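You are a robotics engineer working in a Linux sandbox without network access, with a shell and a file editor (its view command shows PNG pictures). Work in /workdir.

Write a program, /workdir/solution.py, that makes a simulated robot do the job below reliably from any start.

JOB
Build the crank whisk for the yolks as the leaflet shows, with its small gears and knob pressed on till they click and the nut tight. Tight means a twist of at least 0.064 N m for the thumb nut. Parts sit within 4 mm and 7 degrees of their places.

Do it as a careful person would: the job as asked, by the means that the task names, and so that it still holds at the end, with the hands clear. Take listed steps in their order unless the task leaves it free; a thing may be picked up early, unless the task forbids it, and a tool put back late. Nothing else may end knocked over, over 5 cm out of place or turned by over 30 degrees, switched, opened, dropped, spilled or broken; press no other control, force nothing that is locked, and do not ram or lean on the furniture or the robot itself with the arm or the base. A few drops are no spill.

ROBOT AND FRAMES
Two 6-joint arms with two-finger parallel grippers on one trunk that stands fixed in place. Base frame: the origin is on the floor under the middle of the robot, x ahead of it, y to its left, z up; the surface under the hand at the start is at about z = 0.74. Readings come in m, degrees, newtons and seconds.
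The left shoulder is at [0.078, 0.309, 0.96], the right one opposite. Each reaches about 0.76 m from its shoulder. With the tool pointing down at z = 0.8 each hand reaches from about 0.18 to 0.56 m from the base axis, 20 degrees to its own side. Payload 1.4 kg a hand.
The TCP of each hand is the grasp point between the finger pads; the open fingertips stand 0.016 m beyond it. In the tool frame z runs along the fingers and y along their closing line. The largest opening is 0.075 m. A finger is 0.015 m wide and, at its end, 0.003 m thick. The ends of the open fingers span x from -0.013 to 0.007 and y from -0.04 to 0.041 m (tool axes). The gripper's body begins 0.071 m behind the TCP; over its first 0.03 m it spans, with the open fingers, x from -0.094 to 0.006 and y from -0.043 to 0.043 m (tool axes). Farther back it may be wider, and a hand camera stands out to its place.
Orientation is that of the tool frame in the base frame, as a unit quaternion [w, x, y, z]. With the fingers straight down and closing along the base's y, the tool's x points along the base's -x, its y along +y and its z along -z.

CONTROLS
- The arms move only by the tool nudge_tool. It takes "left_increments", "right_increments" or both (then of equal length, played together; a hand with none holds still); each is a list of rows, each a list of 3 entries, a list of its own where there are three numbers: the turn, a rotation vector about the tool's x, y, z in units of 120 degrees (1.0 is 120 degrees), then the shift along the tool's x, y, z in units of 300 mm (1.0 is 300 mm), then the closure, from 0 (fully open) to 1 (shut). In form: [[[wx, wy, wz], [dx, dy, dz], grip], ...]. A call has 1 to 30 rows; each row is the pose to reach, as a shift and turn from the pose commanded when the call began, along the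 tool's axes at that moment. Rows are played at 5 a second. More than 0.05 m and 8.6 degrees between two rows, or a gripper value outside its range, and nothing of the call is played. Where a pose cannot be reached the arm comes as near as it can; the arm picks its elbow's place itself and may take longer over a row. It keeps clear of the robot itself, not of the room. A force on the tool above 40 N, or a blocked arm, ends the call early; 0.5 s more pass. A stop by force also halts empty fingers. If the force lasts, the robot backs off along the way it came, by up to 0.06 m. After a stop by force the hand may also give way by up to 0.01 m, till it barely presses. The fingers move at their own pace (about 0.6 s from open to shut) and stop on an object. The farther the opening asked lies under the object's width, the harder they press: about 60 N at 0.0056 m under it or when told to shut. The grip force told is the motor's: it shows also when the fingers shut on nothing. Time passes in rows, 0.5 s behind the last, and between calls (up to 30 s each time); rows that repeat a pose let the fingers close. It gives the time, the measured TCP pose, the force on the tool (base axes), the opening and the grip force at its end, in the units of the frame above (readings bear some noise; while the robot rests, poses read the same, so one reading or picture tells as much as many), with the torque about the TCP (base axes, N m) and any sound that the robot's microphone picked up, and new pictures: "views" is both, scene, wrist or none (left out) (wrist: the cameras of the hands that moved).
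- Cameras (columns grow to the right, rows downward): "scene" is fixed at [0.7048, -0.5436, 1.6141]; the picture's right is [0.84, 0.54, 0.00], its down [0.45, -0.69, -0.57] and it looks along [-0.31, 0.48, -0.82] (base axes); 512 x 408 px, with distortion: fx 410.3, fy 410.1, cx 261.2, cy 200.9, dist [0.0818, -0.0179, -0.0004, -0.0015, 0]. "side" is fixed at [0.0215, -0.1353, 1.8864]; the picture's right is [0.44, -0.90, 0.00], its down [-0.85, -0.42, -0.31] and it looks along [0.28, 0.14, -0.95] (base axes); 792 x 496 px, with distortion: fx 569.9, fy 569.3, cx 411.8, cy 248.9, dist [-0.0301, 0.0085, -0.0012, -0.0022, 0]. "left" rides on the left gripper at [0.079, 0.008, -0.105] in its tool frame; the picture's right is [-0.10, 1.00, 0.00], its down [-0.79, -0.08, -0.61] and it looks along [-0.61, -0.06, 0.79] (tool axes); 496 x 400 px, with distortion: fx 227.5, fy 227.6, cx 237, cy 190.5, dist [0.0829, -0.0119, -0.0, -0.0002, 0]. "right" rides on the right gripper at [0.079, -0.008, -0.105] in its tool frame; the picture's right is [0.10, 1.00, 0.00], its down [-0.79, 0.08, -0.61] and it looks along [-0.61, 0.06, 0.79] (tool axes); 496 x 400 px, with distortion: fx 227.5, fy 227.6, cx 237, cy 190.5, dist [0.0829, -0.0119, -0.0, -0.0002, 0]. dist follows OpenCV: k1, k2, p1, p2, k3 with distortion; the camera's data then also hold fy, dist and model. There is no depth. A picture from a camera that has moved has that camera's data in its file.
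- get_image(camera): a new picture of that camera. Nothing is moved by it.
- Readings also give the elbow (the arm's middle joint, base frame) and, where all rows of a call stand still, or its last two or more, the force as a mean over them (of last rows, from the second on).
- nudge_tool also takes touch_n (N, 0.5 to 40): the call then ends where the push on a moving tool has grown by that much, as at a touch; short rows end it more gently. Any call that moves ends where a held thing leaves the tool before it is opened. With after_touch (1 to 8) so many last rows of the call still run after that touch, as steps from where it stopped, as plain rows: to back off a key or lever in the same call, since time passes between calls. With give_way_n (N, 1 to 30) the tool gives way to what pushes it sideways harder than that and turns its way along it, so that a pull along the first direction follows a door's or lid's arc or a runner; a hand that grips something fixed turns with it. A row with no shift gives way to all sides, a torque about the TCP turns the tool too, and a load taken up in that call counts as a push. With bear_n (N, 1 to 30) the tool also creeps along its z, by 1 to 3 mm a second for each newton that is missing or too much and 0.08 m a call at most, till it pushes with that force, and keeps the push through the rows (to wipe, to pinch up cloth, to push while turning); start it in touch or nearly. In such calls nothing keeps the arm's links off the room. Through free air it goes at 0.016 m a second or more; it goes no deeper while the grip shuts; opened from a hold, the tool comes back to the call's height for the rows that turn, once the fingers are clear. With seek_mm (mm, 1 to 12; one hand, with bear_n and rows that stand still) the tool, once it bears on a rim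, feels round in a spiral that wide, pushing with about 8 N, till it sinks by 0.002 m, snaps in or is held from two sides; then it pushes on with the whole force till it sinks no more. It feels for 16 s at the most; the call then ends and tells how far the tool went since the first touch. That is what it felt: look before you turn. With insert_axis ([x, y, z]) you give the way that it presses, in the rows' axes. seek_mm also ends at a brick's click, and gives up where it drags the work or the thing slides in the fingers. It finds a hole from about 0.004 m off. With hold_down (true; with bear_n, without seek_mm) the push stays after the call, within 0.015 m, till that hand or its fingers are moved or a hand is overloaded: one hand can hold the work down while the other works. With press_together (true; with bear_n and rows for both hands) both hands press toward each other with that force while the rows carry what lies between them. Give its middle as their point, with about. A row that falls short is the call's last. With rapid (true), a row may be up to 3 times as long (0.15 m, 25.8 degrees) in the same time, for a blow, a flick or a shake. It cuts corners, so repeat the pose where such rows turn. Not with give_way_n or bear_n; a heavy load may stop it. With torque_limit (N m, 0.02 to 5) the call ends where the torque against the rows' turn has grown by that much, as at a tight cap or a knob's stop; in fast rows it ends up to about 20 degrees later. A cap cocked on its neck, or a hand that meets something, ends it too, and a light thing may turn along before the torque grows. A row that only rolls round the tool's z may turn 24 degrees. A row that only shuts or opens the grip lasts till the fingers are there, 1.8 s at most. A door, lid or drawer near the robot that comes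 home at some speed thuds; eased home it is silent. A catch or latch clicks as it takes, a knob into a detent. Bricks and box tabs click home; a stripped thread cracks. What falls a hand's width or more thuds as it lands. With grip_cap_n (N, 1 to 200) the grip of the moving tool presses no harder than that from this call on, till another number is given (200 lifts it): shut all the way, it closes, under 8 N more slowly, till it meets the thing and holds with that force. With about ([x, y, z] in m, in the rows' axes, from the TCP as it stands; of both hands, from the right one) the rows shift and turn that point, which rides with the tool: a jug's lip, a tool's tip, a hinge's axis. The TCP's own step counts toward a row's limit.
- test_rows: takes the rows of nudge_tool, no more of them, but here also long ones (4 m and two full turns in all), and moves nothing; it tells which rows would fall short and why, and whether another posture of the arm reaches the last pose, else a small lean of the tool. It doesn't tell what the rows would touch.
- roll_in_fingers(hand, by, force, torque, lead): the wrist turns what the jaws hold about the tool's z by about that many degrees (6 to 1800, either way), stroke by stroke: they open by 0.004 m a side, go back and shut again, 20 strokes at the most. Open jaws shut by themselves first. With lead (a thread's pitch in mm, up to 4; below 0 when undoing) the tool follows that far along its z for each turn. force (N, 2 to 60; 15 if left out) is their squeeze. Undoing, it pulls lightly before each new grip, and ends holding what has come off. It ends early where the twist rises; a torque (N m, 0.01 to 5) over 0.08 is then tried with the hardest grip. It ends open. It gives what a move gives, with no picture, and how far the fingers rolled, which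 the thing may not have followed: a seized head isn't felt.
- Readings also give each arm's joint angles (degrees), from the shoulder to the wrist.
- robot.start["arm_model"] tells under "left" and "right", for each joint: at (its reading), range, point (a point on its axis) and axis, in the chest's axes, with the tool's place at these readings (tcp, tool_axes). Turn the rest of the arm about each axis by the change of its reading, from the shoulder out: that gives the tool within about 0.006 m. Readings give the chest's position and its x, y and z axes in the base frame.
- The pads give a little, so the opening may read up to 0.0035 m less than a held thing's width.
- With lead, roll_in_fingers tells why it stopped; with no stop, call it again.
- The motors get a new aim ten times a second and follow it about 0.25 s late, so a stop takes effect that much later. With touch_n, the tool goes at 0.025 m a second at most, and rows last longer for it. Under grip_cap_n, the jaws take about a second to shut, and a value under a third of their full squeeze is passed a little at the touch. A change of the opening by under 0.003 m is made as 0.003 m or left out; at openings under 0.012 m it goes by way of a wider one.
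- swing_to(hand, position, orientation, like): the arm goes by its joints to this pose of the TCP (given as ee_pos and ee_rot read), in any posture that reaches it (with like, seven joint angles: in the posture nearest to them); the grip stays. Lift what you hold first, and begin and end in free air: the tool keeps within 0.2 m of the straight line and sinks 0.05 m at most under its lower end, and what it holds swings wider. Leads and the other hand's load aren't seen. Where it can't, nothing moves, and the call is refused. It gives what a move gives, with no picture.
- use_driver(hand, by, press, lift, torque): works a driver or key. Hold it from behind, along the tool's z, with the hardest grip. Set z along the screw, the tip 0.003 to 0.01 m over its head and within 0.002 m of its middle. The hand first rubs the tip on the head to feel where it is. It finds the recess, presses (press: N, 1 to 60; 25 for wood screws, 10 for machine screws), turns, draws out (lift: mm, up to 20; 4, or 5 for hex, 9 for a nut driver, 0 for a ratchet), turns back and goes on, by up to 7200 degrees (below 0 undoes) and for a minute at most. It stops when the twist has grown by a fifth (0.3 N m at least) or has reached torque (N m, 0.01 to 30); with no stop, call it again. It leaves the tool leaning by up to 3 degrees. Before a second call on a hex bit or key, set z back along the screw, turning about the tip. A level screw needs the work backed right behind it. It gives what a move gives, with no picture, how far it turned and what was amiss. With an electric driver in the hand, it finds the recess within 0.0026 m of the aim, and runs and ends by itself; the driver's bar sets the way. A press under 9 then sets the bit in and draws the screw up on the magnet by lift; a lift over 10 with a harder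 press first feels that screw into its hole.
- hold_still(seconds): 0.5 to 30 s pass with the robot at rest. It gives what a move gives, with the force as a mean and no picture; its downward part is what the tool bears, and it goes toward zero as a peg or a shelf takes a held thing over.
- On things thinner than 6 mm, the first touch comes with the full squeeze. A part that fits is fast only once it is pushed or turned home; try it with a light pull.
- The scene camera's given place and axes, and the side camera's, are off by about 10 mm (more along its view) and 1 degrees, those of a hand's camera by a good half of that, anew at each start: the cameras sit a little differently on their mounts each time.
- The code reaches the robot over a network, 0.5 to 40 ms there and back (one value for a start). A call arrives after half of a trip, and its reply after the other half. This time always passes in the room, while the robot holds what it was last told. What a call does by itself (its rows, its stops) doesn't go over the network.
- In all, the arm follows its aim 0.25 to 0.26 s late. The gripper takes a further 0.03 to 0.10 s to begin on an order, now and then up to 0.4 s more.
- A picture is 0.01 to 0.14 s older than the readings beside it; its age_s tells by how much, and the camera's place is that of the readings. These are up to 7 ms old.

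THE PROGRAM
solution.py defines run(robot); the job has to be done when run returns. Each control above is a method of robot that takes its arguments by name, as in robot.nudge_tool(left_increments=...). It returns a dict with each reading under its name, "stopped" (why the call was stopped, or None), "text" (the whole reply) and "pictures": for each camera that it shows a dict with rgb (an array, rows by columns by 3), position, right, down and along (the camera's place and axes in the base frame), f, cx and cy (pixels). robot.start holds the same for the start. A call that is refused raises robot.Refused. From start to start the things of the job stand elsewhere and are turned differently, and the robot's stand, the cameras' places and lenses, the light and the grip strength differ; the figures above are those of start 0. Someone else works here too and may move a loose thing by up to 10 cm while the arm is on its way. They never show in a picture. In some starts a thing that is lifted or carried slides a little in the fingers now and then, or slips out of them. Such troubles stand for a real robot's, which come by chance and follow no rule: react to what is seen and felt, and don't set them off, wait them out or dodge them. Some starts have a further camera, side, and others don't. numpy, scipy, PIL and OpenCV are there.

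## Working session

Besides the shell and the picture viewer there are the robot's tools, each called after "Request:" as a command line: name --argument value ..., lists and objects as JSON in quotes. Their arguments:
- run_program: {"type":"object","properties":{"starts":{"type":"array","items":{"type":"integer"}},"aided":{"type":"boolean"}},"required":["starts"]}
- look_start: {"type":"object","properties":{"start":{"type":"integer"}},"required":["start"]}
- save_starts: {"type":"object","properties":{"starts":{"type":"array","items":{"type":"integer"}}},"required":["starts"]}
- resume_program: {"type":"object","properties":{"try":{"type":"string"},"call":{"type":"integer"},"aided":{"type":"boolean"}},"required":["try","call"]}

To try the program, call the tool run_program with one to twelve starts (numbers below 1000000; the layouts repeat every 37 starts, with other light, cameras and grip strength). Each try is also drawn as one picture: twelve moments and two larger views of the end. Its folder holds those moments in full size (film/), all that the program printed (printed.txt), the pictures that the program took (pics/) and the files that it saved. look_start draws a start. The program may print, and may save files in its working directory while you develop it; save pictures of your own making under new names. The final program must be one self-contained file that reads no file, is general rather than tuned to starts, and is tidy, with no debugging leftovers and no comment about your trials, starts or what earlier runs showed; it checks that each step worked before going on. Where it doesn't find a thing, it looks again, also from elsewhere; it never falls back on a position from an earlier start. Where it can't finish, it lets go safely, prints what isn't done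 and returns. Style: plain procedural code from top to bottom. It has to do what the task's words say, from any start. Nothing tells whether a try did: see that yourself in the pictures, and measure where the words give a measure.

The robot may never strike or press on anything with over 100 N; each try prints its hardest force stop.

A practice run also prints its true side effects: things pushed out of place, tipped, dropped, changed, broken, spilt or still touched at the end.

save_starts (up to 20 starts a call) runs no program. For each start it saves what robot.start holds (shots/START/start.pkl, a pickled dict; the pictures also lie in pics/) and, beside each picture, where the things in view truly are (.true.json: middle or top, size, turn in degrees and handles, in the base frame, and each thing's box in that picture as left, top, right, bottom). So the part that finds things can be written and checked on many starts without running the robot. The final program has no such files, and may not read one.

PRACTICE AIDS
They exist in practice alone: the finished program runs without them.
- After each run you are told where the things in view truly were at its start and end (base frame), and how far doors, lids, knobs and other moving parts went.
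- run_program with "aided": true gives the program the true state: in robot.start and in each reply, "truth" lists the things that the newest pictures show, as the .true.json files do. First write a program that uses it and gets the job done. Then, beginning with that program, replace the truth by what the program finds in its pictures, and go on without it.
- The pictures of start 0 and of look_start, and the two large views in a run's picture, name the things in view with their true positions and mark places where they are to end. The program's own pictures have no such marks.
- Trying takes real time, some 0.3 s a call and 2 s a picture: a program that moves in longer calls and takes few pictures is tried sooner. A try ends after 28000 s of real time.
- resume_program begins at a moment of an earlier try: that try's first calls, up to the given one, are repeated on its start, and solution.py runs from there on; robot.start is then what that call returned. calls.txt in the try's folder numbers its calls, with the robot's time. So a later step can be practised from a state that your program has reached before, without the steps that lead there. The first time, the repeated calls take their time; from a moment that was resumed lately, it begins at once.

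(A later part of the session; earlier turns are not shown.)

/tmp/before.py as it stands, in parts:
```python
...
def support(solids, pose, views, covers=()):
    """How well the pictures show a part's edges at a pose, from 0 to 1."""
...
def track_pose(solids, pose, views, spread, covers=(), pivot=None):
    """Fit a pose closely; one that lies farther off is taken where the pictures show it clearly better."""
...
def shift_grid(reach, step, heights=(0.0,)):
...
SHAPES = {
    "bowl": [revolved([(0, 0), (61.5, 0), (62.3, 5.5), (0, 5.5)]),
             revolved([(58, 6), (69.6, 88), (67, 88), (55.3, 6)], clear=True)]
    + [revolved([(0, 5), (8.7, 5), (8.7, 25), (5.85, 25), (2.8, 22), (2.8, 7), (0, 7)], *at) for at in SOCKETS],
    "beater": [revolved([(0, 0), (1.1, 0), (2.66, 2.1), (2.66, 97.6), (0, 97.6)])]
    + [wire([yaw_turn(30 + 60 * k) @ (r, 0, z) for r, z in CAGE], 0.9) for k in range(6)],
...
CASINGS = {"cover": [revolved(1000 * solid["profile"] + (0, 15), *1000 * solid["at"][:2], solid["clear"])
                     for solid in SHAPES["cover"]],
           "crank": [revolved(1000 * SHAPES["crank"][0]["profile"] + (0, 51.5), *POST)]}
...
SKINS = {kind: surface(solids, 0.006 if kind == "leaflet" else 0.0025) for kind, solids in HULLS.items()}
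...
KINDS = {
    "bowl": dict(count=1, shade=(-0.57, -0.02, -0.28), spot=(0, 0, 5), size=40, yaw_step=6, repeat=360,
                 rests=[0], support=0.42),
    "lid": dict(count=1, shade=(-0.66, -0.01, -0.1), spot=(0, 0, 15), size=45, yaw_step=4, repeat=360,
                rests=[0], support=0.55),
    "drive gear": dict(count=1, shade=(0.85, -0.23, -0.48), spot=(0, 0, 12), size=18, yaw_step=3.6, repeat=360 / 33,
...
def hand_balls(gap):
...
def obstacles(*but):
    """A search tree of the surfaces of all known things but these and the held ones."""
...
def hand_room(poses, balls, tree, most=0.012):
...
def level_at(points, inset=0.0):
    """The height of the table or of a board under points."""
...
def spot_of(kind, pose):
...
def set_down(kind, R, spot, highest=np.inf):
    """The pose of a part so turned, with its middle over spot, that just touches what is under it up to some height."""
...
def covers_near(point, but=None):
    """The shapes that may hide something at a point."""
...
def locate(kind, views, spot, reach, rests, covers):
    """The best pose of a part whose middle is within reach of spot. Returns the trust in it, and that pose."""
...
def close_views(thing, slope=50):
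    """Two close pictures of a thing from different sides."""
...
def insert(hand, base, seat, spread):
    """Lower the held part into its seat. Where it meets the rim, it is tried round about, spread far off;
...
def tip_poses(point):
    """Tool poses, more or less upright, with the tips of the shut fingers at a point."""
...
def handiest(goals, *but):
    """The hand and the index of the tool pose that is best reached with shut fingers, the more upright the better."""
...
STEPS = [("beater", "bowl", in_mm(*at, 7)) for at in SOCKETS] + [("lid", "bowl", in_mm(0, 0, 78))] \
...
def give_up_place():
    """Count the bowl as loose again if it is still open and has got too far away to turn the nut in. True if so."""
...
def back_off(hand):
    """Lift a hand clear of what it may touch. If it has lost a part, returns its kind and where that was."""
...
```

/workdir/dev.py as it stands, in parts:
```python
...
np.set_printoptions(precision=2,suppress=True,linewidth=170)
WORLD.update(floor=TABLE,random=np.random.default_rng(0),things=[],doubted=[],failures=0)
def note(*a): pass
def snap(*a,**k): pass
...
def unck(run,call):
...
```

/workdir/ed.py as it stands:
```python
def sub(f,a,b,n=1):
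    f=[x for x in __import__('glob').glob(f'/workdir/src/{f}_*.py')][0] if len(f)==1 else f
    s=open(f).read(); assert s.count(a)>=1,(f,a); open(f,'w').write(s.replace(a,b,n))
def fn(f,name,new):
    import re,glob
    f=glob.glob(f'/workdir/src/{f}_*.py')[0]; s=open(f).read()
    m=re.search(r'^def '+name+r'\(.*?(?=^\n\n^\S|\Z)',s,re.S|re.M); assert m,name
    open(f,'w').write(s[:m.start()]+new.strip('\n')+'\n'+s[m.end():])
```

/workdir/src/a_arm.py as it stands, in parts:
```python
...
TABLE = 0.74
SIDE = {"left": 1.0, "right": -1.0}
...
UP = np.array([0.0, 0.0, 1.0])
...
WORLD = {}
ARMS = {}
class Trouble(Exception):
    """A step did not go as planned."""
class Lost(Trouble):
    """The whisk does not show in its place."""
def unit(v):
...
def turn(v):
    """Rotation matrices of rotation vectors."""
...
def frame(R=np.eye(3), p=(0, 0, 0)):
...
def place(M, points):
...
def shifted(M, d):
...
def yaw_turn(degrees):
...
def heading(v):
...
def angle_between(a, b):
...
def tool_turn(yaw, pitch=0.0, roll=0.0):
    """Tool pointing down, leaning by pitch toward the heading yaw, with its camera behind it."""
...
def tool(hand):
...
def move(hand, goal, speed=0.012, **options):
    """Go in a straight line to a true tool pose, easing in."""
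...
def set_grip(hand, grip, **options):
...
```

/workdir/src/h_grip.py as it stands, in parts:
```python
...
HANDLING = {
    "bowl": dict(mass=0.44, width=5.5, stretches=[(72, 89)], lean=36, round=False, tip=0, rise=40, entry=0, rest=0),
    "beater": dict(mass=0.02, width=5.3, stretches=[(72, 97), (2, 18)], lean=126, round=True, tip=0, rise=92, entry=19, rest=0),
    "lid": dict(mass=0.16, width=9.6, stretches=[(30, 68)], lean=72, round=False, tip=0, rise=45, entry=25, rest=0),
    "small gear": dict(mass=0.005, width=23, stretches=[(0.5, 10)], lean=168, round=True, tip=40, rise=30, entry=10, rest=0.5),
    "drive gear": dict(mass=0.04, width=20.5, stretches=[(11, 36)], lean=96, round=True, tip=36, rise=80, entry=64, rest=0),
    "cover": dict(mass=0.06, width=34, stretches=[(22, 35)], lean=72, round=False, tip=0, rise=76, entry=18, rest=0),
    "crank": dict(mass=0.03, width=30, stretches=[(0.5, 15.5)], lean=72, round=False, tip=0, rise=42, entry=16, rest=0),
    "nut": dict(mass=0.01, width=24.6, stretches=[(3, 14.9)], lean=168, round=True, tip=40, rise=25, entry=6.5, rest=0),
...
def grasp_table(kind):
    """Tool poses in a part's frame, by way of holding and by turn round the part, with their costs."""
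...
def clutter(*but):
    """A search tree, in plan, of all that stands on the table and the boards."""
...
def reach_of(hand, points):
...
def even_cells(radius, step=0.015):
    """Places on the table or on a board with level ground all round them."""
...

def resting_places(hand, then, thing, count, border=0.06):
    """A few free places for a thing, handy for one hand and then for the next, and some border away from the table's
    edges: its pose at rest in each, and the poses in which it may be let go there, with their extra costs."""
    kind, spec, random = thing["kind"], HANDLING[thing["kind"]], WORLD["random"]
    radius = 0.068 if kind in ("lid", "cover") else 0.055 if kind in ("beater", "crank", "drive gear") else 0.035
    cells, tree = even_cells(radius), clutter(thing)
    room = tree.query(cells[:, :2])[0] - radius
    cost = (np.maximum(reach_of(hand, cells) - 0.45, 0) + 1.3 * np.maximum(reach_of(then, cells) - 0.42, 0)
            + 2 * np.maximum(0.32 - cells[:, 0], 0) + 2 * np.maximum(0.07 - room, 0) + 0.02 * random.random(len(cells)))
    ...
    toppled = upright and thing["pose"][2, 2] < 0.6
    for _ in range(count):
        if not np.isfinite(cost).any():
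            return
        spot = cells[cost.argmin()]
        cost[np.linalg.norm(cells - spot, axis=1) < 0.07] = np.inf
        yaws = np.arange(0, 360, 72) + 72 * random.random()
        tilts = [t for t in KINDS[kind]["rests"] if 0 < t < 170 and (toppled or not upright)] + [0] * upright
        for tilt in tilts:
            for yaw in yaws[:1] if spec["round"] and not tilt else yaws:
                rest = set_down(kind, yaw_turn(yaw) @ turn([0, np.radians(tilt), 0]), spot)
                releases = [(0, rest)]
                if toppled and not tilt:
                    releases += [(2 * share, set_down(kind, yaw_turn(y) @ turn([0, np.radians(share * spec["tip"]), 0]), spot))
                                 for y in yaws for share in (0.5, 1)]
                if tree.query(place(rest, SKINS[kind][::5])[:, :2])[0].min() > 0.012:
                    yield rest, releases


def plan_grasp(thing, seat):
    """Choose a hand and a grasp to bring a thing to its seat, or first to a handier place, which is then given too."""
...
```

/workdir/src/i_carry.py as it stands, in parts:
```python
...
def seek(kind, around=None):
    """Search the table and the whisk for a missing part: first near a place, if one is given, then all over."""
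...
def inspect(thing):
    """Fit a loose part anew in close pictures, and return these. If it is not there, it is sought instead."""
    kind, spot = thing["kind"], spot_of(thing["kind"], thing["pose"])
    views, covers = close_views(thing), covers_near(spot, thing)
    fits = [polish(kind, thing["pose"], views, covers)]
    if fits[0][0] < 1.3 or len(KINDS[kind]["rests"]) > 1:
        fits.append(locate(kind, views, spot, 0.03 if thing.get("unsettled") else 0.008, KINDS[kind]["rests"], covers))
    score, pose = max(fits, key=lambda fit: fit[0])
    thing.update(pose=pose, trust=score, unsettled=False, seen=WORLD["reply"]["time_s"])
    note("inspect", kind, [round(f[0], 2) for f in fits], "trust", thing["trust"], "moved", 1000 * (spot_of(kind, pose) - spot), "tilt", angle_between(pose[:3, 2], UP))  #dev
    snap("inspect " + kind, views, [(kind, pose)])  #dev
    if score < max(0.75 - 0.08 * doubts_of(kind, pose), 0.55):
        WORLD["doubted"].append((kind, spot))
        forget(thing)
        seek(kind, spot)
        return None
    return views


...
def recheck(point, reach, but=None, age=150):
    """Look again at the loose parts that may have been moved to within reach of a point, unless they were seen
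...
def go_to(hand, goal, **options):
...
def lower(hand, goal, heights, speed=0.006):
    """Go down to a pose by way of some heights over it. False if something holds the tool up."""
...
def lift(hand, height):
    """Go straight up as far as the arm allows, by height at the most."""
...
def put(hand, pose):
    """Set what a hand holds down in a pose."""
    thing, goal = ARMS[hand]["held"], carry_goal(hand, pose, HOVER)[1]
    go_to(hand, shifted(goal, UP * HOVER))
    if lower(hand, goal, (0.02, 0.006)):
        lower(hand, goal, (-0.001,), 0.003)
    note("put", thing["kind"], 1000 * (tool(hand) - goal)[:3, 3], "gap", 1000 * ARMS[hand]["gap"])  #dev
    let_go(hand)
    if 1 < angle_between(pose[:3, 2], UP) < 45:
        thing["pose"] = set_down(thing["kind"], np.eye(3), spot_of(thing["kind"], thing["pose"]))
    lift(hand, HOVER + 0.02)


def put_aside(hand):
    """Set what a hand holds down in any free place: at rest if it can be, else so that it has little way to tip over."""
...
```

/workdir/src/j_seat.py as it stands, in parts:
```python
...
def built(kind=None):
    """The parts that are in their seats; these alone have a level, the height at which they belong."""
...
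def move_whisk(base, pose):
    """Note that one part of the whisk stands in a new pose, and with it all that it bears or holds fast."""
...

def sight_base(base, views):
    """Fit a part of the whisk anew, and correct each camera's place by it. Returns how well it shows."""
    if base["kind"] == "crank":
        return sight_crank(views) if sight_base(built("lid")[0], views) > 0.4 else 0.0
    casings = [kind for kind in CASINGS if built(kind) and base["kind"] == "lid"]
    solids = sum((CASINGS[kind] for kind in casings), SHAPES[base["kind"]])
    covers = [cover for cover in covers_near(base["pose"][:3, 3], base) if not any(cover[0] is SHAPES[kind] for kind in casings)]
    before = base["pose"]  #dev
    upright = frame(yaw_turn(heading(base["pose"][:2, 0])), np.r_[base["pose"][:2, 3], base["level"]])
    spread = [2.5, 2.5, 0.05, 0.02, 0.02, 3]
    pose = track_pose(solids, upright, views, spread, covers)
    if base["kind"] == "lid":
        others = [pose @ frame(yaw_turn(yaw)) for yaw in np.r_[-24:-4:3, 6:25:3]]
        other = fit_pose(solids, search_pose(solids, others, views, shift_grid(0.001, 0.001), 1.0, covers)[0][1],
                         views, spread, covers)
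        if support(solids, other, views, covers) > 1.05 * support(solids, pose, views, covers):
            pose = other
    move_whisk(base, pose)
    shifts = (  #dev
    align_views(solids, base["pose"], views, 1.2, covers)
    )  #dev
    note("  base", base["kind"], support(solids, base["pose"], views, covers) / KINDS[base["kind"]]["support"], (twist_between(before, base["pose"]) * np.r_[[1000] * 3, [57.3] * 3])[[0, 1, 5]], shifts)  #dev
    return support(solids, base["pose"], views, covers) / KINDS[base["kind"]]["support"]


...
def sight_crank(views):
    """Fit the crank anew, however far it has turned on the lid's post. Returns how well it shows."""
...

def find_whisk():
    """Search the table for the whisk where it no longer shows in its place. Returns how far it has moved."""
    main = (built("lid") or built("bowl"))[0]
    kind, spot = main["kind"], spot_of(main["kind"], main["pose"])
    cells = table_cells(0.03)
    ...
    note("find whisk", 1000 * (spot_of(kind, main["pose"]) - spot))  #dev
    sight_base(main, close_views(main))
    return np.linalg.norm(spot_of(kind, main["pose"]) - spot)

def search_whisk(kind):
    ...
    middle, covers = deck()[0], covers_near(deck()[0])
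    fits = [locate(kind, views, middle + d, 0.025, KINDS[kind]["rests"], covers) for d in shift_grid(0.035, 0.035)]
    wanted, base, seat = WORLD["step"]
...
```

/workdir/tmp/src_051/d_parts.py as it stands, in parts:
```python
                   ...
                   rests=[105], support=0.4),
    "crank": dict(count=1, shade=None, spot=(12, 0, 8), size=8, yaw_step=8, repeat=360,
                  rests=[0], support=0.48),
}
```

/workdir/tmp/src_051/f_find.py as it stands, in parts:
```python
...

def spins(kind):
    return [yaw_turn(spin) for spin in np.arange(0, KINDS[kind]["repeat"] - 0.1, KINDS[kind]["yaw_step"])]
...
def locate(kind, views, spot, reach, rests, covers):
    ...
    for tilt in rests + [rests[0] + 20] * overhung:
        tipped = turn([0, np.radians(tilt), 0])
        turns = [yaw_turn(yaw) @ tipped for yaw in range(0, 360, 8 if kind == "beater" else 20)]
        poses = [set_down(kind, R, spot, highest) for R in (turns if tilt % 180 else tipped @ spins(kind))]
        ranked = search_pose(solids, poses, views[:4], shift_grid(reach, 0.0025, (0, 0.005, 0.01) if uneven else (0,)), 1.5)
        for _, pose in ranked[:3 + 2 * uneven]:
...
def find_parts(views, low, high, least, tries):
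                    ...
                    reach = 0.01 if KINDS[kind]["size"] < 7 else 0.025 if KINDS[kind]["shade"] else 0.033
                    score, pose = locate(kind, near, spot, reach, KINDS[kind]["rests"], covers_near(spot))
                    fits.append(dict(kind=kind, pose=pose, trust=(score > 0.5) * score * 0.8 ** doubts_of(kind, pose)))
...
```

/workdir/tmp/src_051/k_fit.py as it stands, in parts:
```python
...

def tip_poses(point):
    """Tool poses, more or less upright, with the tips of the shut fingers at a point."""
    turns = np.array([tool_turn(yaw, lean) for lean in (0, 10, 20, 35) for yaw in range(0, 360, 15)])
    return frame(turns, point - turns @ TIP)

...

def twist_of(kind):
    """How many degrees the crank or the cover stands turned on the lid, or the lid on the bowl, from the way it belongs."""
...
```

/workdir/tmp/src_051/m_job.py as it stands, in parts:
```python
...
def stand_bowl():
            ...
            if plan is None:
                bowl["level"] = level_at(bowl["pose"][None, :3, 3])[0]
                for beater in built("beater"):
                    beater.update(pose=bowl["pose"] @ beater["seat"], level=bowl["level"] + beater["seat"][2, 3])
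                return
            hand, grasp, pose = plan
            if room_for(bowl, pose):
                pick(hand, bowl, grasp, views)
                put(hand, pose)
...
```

View /workdir/tmp/a.png

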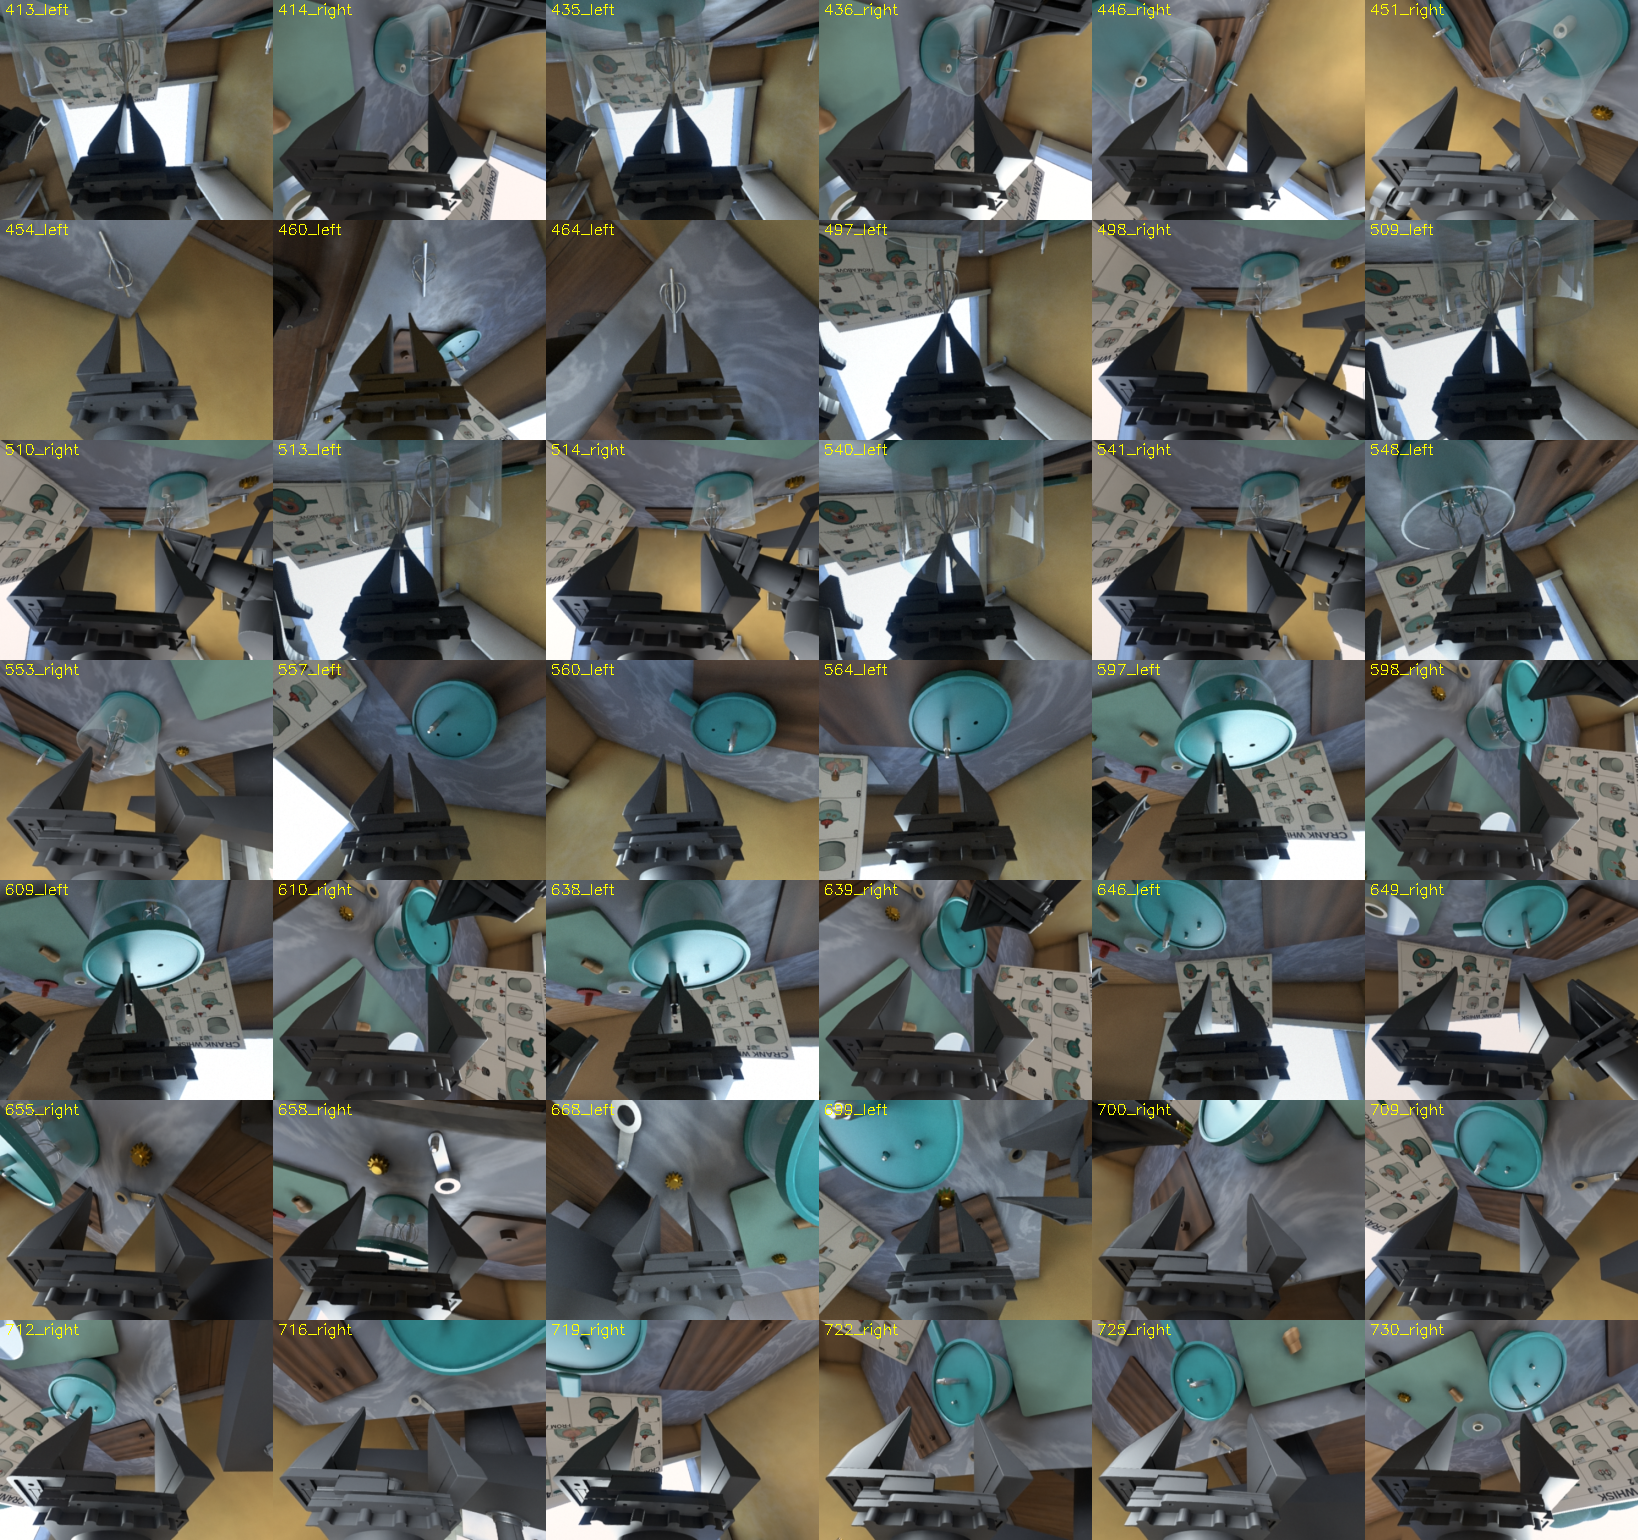

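View /workdir/tmp/b.png

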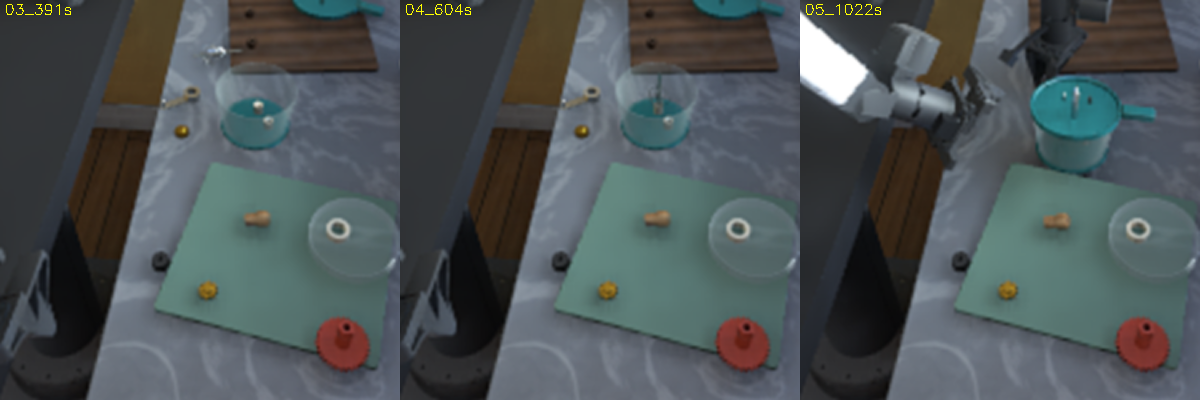

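```bash
cd /workdir/runs/051_start309/pics && python3 /workdir/mont.py /workdir/tmp/a.png 4 0.8 1056_right.png 1063_left.png 1095_left.png 1098_left.png 1101_left.png 1108_right.png 1111_right.png 1115_left.png; cd /workdir; grep -n -B1 -A3 " 854\.\| 85[0-9]\.[0-9] s" runs/051_start307/calls.txt | head -30; cat ev.py | head -40; cat pl.py | head -30
```

```text
651-651 849.4 s test_rows
652:652 853.8 s nudge_tool
653:653 853.8 s get_image
654:654 853.8 s get_image
655:655 856.7 s nudge_tool
656:656 857.4 s nudge_tool
657:657 857.5 s test_rows
658:658 859.8 s nudge_tool
659-659 860.0 s test_rows
660-660 863.9 s nudge_tool
661-661 864.0 s test_rows
from dev import *
NAME={'beating bowl':'bowl','wire beater':'beater','gear lid':'lid','gear cover':'cover','crank arm':'crank','thumb nut':'nut','crank knob':'knob','beater board':'wooden board','gear board':'green board','whisk leaflet':'leaflet'}
def centre(t):
    S=SKINS[t['kind']]; return place(t['pose'],(S.min(0)+S.max(0))/2)
def one(f):
    V,tr=load(f); t0=time.time(); out=[]
    if '-c' in sys.argv: WORLD.update(pickle.load(open(min(glob.glob(f.replace('survey','ck_*')),key=lambda n:int(n.split('_')[-1][:-4])),'rb'))[0])
    else:
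        find_room(V); c=table_cells(.03); find_parts(V,c.min(0)[:2]-.03,c.max(0)[:2]+.03,.6,3)
    F={k:' '.join(v) for k,v in WORLD['fits'].items()}
    T=WORLD['things']; b=[t for t in T if t['kind']=='bowl'][0]; off=centre(b)-[t for t in tr if t['name']=='beating bowl'][0]['centre']; seen=set()
    for t in tr:
        k=NAME.get(t['name'],t['name']); c=[u for u in T if u['kind']==k]
        if not c: out.append(k+' MISSING'); continue
        u=min(c,key=lambda u:np.linalg.norm(centre(u)-t['centre'])); e=(centre(u)-t['centre']-off*(1,1,0))*1000; dt=angle_between(u['pose'][:3,2],UP)-t['tilt']
        dy=wrap(heading(u['pose'][:3,0])-t['yaw']) if k in('bowl','lid','cover','crank','wooden board') else 0
        if k=='leaflet': e=e*(0,1,0)
        if np.abs(e[:2]).max()>9 or abs(e[2])>2.5 or (abs(dt)>5 and k!='leaflet') or abs(dy)>4: out.append(f'{k} e={e.round()} dtilt={dt:.0f}({t["tilt"]}) dyaw={dy:.0f} s={u.get("trust",0):.2f}')
    pickle.dump((T,WORLD['table']),open(f.replace('survey','things'),'wb'))
    return f"{f[5:-11]} {time.time()-t0:.0f}s {np.round(WORLD['table'],2)} "+'; '.join(out)+('\n    '+' '.join(f'[{v}]' for k,v in F.items()).replace('0.','.').replace(', ',' ') if '-v' in sys.argv else '')
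if __name__=='__main__':
    from multiprocessing import Pool
    cv2.setNumThreads(1)
    fs=[f for p in sys.argv[1:] if p[0]!='-' for f in sorted(glob.glob(f'runs/{p}/survey.pkl'))]
    with Pool(2) as P:
        for r in P.imap(one,fs): print(r,flush=True)
# offline planner check on all layouts, from the true poses
from dev import *
import json
from multiprocessing import Pool
NAME={'beating bowl':'bowl','wire beater':'beater','gear lid':'lid','gear cover':'cover','crank arm':'crank','thumb nut':'nut','crank knob':'knob','beater board':'wooden board','gear board':'green board','whisk leaflet':'leaflet'}
def truth(s):
    tr=[]
    for f in glob.glob(f'shots/{s}/pics/*.true.json'):
        d=json.load(open(f))
        for t in d.get('things',d):
            if not any(u['name']==t['name'] and np.linalg.norm(np.subtract(u['centre'],t['centre']))<.005 for u in tr): tr.append(t)
    return tr
def world(s):
    tr=truth(s); reset(); T=WORLD['things']=[]; b=np.array([t for t in tr if t['name']=='beating bowl'][0]['centre']); WORLD['table']=(b[0]-.19,b[1]-.61,b[1]+.61)
    for h in SIDE: ARMS[h].update(q=mirrored(h,PARK),gap=.075,errors=ERROR_MEAN*np.r_[np.zeros(18),np.ones(5)])
    WORLD['failures']=0
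    for t in sorted(tr,key=lambda t:'board' not in t['name']):
        k=NAME.get(t['name'],t['name'])
        if k=='leaflet': continue
        if k in BOARDS: T.append(dict(kind=k,pose=frame(yaw_turn(t['yaw']),np.r_[t['centre'][:2],TABLE]))); continue
        R=yaw_turn(t['yaw'])@turn([0,np.radians(t['tilt']),0]); S=SKINS[k]; M=frame(R,t['centre']-R@((S.min(0)+S.max(0))/2))
        if t['tilt']: M=set_down(k,R,spot_of(k,M))
        T.append(dict(kind=k,pose=M))
    T.append(dict(kind='leaflet',pose=frame(yaw_turn(-90)@turn([np.radians(72),0,0]),[b[0]+.29,b[1],TABLE])))
    return T
L=[]
def note(*a): L.append(a)
import dev; dev.note=note
def one(s):
    t0=time.time(); T=world(s); out=[]; bowl=[t for t in T if t['kind']=='bowl'][0]; p=plan_bowl(bowl); old=bowl['pose']
```

View /workdir/tmp/a.png

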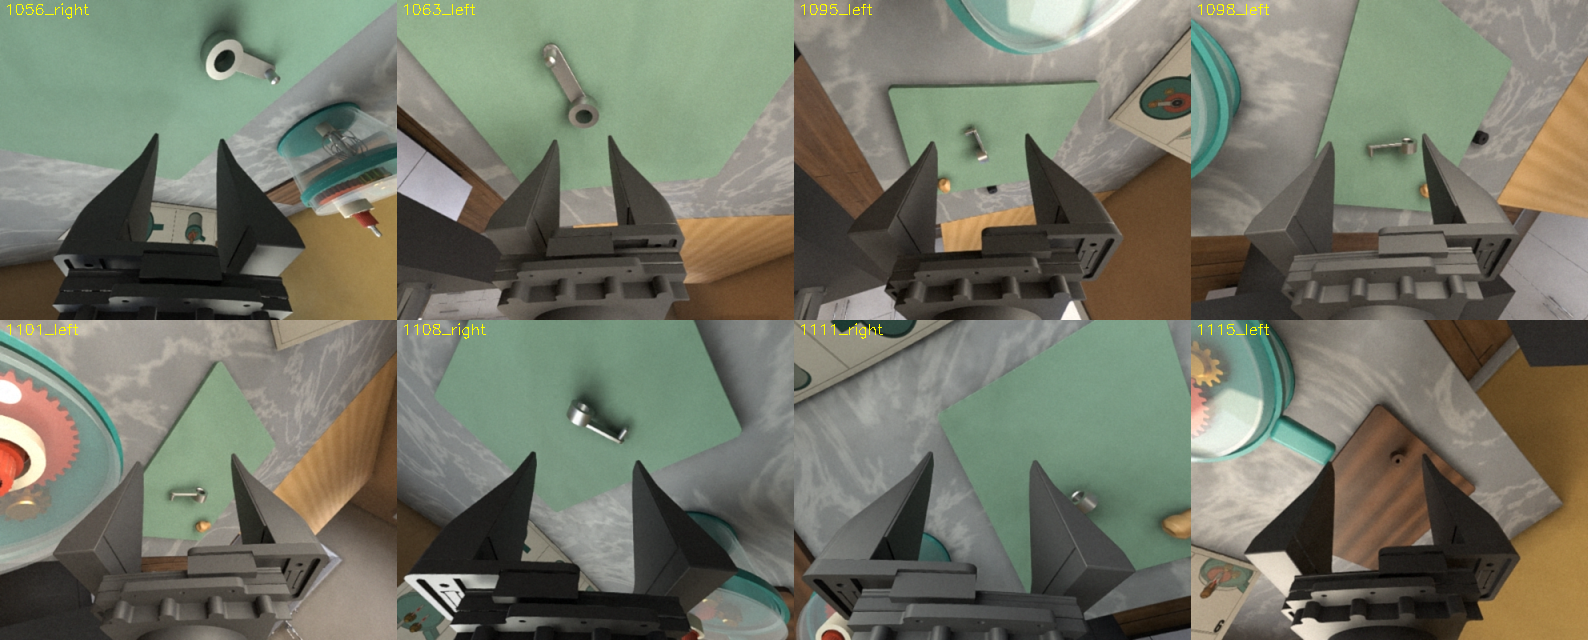

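```bash
cd /workdir && cat > /tmp/e7.py <<'EOF'
import sys; sys.path.insert(0,'/workdir')
from ed import *
# ---- toppled crank
sub('d','''size=8, yaw_step=8, repeat=360,
                  rests=[0], support=0.48),''','''size=8, yaw_step=8, repeat=360,
                  rests=[0, 90, 177], support=0.48),''')
sub('f','''def spins(kind):''','''def rests_of(kind):
    """The tilts at which a part may lie; the crank is taken to lie flat as long as nothing has been missed."""
    return [0] if kind == "crank" and not WORLD["sweeps"] else KINDS[kind]["rests"]


def rest_turns(kind, tilt):
    """The ways in which a part lies at some tilt, but for its heading."""
    if kind == "crank" and tilt == 90:
        return [turn([0, 0.13, 0]) @ turn([side * np.pi / 2, 0, 0]) for side in (-1, 1)]
    return [turn([0, np.radians(-tilt if kind == "crank" else tilt), 0])]


def spins(kind):''')
sub('f','''        tipped = turn([0, np.radians(tilt), 0])
        turns = [yaw_turn(yaw) @ tipped for yaw in range(0, 360, 8 if kind == "beater" else 20)]
        poses = [set_down(kind, R, spot, highest) for R in (turns if tilt % 180 else tipped @ spins(kind))]
''','''        tipped = rest_turns(kind, tilt)
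        turns = [yaw_turn(yaw) @ R for R in tipped for yaw in range(0, 360, 8 if kind in ("beater", "crank") else 20)]
        poses = [set_down(kind, R, spot, highest) for R in (turns if tilt % 180 else tipped[0] @ spins(kind))]
''')
sub('f','locate(kind, near, spot, reach, KINDS[kind]["rests"], covers_near(spot))','locate(kind, near, spot, reach, rests_of(kind), covers_near(spot))')
sub('i','len(KINDS[kind]["rests"]) > 1:','len(rests_of(kind)) > 1:')
sub('i','else 0.008, KINDS[kind]["rests"], covers))','else 0.008, rests_of(kind), covers))')
sub('j','0.025, KINDS[kind]["rests"], covers)','0.025, rests_of(kind), covers)')
sub('h','stretches=[(0.5, 15.5)], lean=72,','stretches=[(0.5, 15.5)], lean=174,')
sub('h','''def resting_places(''','''def tipping(thing, rest, yaws):
    """Poses from which a toppled part tips over into an upright rest when it is let go, with their extra costs."""
    kind, spot = thing["kind"], spot_of(thing["kind"], rest)
    if kind != "crank":
        return [(2 * share, set_down(kind, yaw_turn(yaw) @ turn([0, np.radians(share * HANDLING[kind]["tip"]), 0]), spot))
                for yaw in yaws for share in (0.5, 1)]
    if thing["pose"][2, 2] > -0.6:
        leans, drops = [(roll, 0, 0) for roll in (-45, -25, 25, 45)], [0]
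    else:
        leans, drops = [(0, -pitch, 0) for pitch in (52, 60, 68)], [0.02, 0.04, 0.06, 0.08]
    return [(np.abs(lean).sum() / 20 + 40 * drop, shifted(set_down(kind, rest[:3, :3] @ turn(np.radians(lean)), spot), UP * drop))
            for lean in leans for drop in drops]


def resting_places(''')
sub('h','''        for tilt in tilts:
            for yaw in yaws[:1] if spec["round"] and not tilt else yaws:
                rest = set_down(kind, yaw_turn(yaw) @ turn([0, np.radians(tilt), 0]), spot)
                releases = [(0, rest)]
                if toppled and not tilt:
                    releases += [(2 * share, set_down(kind, yaw_turn(y) @ turn([0, np.radians(share * spec["tip"]), 0]), spot))
                                 for y in yaws for share in (0.5, 1)]
                if tree.query(place(rest, SKINS[kind][::5])[:, :2])[0].min() > 0.012:
                    yield rest, releases
''','''        for tilt, R in [(tilt, R) for tilt in tilts for R in rest_turns(kind, tilt)]:
            for yaw in yaws[:1] if spec["round"] and not tilt else yaws:
                rest = set_down(kind, yaw_turn(yaw) @ R, spot)
                if tree.query(place(rest, SKINS[kind][::5])[:, :2])[0].min() > 0.012:
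                    yield rest, [(0, rest)] + (tipping(thing, rest, yaws) if toppled and not tilt else [])
''')
sub('i','''    if 1 < angle_between(pose[:3, 2], UP) < 45:
        thing["pose"] = set_down(thing["kind"], np.eye(3), spot_of(thing["kind"], thing["pose"]))
''','''    if 1 < angle_between(pose[:3, 2], UP) < (70 if thing["kind"] == "crank" else 44):
        thing["pose"] = set_down(thing["kind"], yaw_turn(heading(pose[:2, 0])), spot_of(thing["kind"], thing["pose"]))
''')
# ---- whisk on a board's edge
sub('j','''def sight_base(base, views):
    """Fit a part of the whisk anew, and correct each camera's place by it. Returns how well it shows."""
    if base["kind"] == "crank":
        return sight_crank(views) if sight_base(built("lid")[0], views) > 0.4 else 0.0
    casings = [kind for kind in CASINGS if built(kind) and base["kind"] == "lid"]
    solids = sum((CASINGS[kind] for kind in casings), SHAPES[base["kind"]])
    covers = [cover for cover in covers_near(base["pose"][:3, 3], base) if not any(cover[0] is SHAPES[kind] for kind in casings)]
''','''def base_shapes(base):
    """The shapes by which the bowl or the lid is told, and those that may hide them."""
    casings = [kind for kind in CASINGS if built(kind) and base["kind"] == "lid"]
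    covers = [cover for cover in covers_near(base["pose"][:3, 3], base) if not any(cover[0] is SHAPES[kind] for kind in casings)]
    return sum((CASINGS[kind] for kind in casings), SHAPES[base["kind"]]), covers


def sight_base(base, views):
    """Fit a part of the whisk anew, and correct each camera's place by it. Returns how well it shows."""
    if base["kind"] == "crank":
        return sight_crank(views) if sight_base(built("lid")[0], views) > 0.4 else 0.0
    solids, covers = base_shapes(base)
''')
sub('j','''def find_whisk():''','''def find_footing(main, views):
    """Fit the whisk at any height and tilt, and note whether it now stands on the table, on a board or on its edge."""
    bowl, pose, (solids, covers) = built("bowl")[0], main["pose"], base_shapes(main)
    for spread in (5, 3, 2):
        pose = track_pose(solids, pose, views, [spread, spread, spread, 2.5, 2.5, 3], covers)
    move_whisk(main, pose)
    foot = bowl["pose"][:3, 3]
    on_edge, by_edge = (np.ptp(level_at(foot + shift_grid(radius, 0.004))) > 0 for radius in (0.054, 0.072))
    tilted = by_edge and angle_between(pose[:3, 2], UP) > 2.5
    rise = (TABLE if tilted else level_at(foot[None])[0]) - bowl["level"]
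    for thing in built():
        thing["level"] += rise
    bowl["askew"] = on_edge or tilted
    note("footing", foot, angle_between(pose[:3, 2], UP), on_edge, by_edge, rise, support(solids, pose, views, covers))  #dev
    snap("footing", views, [(main["kind"], pose)])  #dev


def find_whisk():''')
sub('j','''    sight_base(main, close_views(main))
    return np.linalg.norm''','''    views = close_views(main)
    find_footing(main, views)
    if not built("bowl")[0]["askew"]:
        sight_base(main, views)
    return np.linalg.norm''')
sub('k','''def tip_poses(point):
    """Tool poses, more or less upright, with the tips of the shut fingers at a point."""
    turns = np.array([tool_turn(yaw, lean) for lean in (0, 10, 20, 35) for yaw in range(0, 360, 15)])
''','''def tip_poses(point, leans=(0, 10, 20, 35), rolls=(0,)):
    """Tool poses, more or less upright, with the tips of the shut fingers at a point."""
    turns = np.array([tool_turn(yaw, lean, roll) for lean in leans for roll in rolls for yaw in range(0, 360, 15)])
''')
sub('k','''def twist_of(kind):''','''def push_level():
    """Push the whisk from a board's edge onto level ground, with shut fingers low on the bowl's wall."""
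    bowl, balls = built("bowl")[0], hand_balls(0.0)
    foot, cells = bowl["pose"][:3, 3], even_cells(0.076)
    cells = cells[np.abs(cells[:, 2] - bowl["level"]) < 0.001]
    room = clutter(*built()).query(cells[:, :2])[0]
    cost = (np.linalg.norm(cells - foot, axis=1) + 2 * np.maximum(0.085 - room, 0)
            + np.maximum(np.minimum(reach_of("left", cells), reach_of("right", cells)) - 0.41, 0)
            + 0.01 * WORLD["failures"] * WORLD["random"].random(len(cells)))
    shift = (cells[cost.argmin()] - foot) * (1, 1, 0)
    way = unit(shift)
    touches = tip_poses(np.r_[(foot - 0.064 * way)[:2], TABLE + 0.036], (-40, -25, 0, 25), (-35, 0, 35))
    ends = shifted(touches, shift + 0.012 * way)
    free = hand_room(shifted(touches, -0.007 * way), balls, obstacles()) > 0.001
    free &= hand_room(ends, balls, obstacles(*built())) > 0.003
    begins, ends = shifted(touches[free], -0.025 * way), ends[free]
    hand, best = handiest(begins)
    note("push level", hand, 1000 * shift, free.sum(), begins[best][:3, 2])  #dev
    set_grip(hand, 1.0)
    go_to(hand, shifted(begins[best], UP * 0.03))
    if lower(hand, begins[best], (0.015, 0)):
        move(hand, ends[best], 0.003, free=False)
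        move(hand, shifted(tool(hand), -0.025 * way), 0.004, free=False)
        move_whisk(bowl, frame(yaw_turn(heading(bowl["pose"][:2, 0])), cells[cost.argmin()]))
    lift(hand, 0.05)
    find_whisk()
    if bowl["askew"]:
        raise Trouble("the whisk stands on a board's edge")


def twist_of(kind):''')
fn('m','recover','''
def askew():
    return any(bowl["askew"] for bowl in built("bowl"))


def recover(trouble):
    """Get the hands free and clear after a step has gone wrong, look for what was lost, and stand the whisk level."""
    losses = [back_off(hand) for hand in SIDE]
    if isinstance(trouble, Lost) and (find_whisk() < 0.02 or not give_up_place()) and not built("nut") and not askew():
        return
    for hand in SIDE:
        if ARMS[hand]["held"] is not None:
            put_aside(hand)
    for loss in filter(None, losses):
        seek(*loss)
    if "place" in WORLD:
        recheck(WORLD.pop("place"), 0.03, age=60)
    if askew():
        push_level()
''')
sub('m','''                bowl["level"] = level_at(bowl["pose"][None, :3, 3])[0]
''','''                bowl.update(level=level_at(bowl["pose"][None, :3, 3])[0], askew=False)
''')
sub('m','''level=bowl["level"] + beater["seat"][2, 3])
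                return
''','''level=bowl["level"] + beater["seat"][2, 3])
                if np.ptp(level_at(bowl["pose"][:3, 3] + shift_grid(0.058, 0.004))) > 0:
                    raise Lost("the bowl stands on a board's edge")
                return
''')
EOF
python3 /tmp/e7.py; sed -i 's/doubted=\[\],failures=0)$/doubted=[],failures=0,sweeps=0)/' dev.py; grep -n CHECKP runs/050_start222/log.txt; cat > t100.py <<'EOF'
from dev import *
import dev,re
run=sys.argv[1]
ck=[int(re.match(r'\[(\d+)',l)[1]) for l in open(f'runs/{run}/log.txt') if 'CHECKPOINT before crank' in l][0]
unck(run,ck); WORLD['sweeps']=1; dev.note=lambda *a:print('   ',*a)
t=time.time(); G,C=grasp_table('crank'); print(G.shape,time.time()-t)
crank=[t for t in WORLD['things'] if t['kind']=='crank'][0]; spot=spot_of('crank',crank['pose']); lid=built('lid')[0]; print(spot)
for tilt in map(int,sys.argv[2].split(',')):
  for R in rest_turns('crank',tilt):
    for yaw in range(10,360,90 if tilt==90 else 60):
        crank['pose']=set_down('crank',yaw_turn(yaw)@R,spot); t=time.time()
        try:
            h,g,rel=plan_grasp(crank,lid['pose']@STEPS[7][2])
            print(tilt,yaw,h,'closing',g[:3,1],None if rel is None else (round(angle_between(rel[:3,2],UP)),round(1000*(place(rel,SKINS['crank'])[:,2].min()-TABLE))),round(time.time()-t,1))
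        except Trouble as e: print(tilt,yaw,e,round(time.time()-t,1))
EOF
(timeout 280 python3 t100.py 050_start222 90 > tmp/o1.txt 2>&1 &  timeout 280 python3 t100.py 050_start222 177 > tmp/o2.txt 2>&1; wait); cat tmp/o1.txt tmp/o2.txt
```

```text
3:[156 172s] CHECKPOINT survey
23:[264 216s] CHECKPOINT over beater
37:[314 223s] CHECKPOINT before beater
54:[434 244s] CHECKPOINT over beater
68:[482 251s] CHECKPOINT before lid
77:[521 268s] CHECKPOINT over lid
91:[571 277s] CHECKPOINT before small gear
100:[610 287s] CHECKPOINT over small gear
115:[658 295s] CHECKPOINT before small gear
124:[695 305s] CHECKPOINT over small gear
142:[743 316s] CHECKPOINT before drive gear
151:[782 329s] CHECKPOINT over drive gear
162:[848 338s] CHECKPOINT before cover
171:[895 353s] CHECKPOINT over cover
182:[935 363s] CHECKPOINT before crank
191:[974 372s] CHECKPOINT over crank
202:[1018 385s] CHECKPOINT before nut
211:[1055 396s] CHECKPOINT over nut
222:[1099 409s] CHECKPOINT before knob
279:[1449 439s] CHECKPOINT over knob
303:[1534 459s] CHECKPOINT before end
(685, 36, 4, 4) 8.06825304031372
[ 0.21 -0.06  0.75]
90 10 no way to take the crank 23.6
    plan crank right direct inf cost 8.447971219094494 lean -90 take 0.734519249814456 own 5.012099810422383 stage
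90 100 right closing [ 0.94 -0.34 -0.  ] (90, 10) 8.0
    plan crank right direct inf cost 6.879187952521276 lean -48 take 0.8429657986903845 own 2.6056619310801805 stage
90 190 right closing [ 0.98 -0.17  0.  ] (25, 10) 7.3
    plan crank right direct inf cost 8.740722055127659 lean 90 take 1.2264266285071082 own 4.835381814267119 stage
90 280 right closing [-0.98 -0.17 -0.  ] (90, 10) 8.0
90 10 no way to take the crank 23.6
    plan crank right direct inf cost 8.556045935600912 lean 90 take 1.1760696251702385 own 4.296583390825513 stage
90 100 right closing [0.98 0.17 0.  ] (45, 10) 7.3
    plan crank left direct inf cost 7.267228206814329 lean -54 take 1.293144273672278 own 3.4212740672320296 stage
90 190 left closing [-0.94 -0.34  0.  ] (25, 10) 7.4
90 280 no way to take the crank 23.6
(685, 36, 4, 4) 6.343212127685547
[ 0.21 -0.06  0.75]
177 10 no way to take the crank 28.8
177 70 no way to take the crank 24.3
    plan crank right direct inf cost 12.19445460367454 lean -132 take 0.8213003914621051 own 6.454573396905966 stage
177 130 right closing [-0.  1. -0.] (68, 50) 8.0
177 190 no way to take the crank 25.0
177 250 no way to take the crank 27.4
177 310 no way to take the crank 25.9
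```

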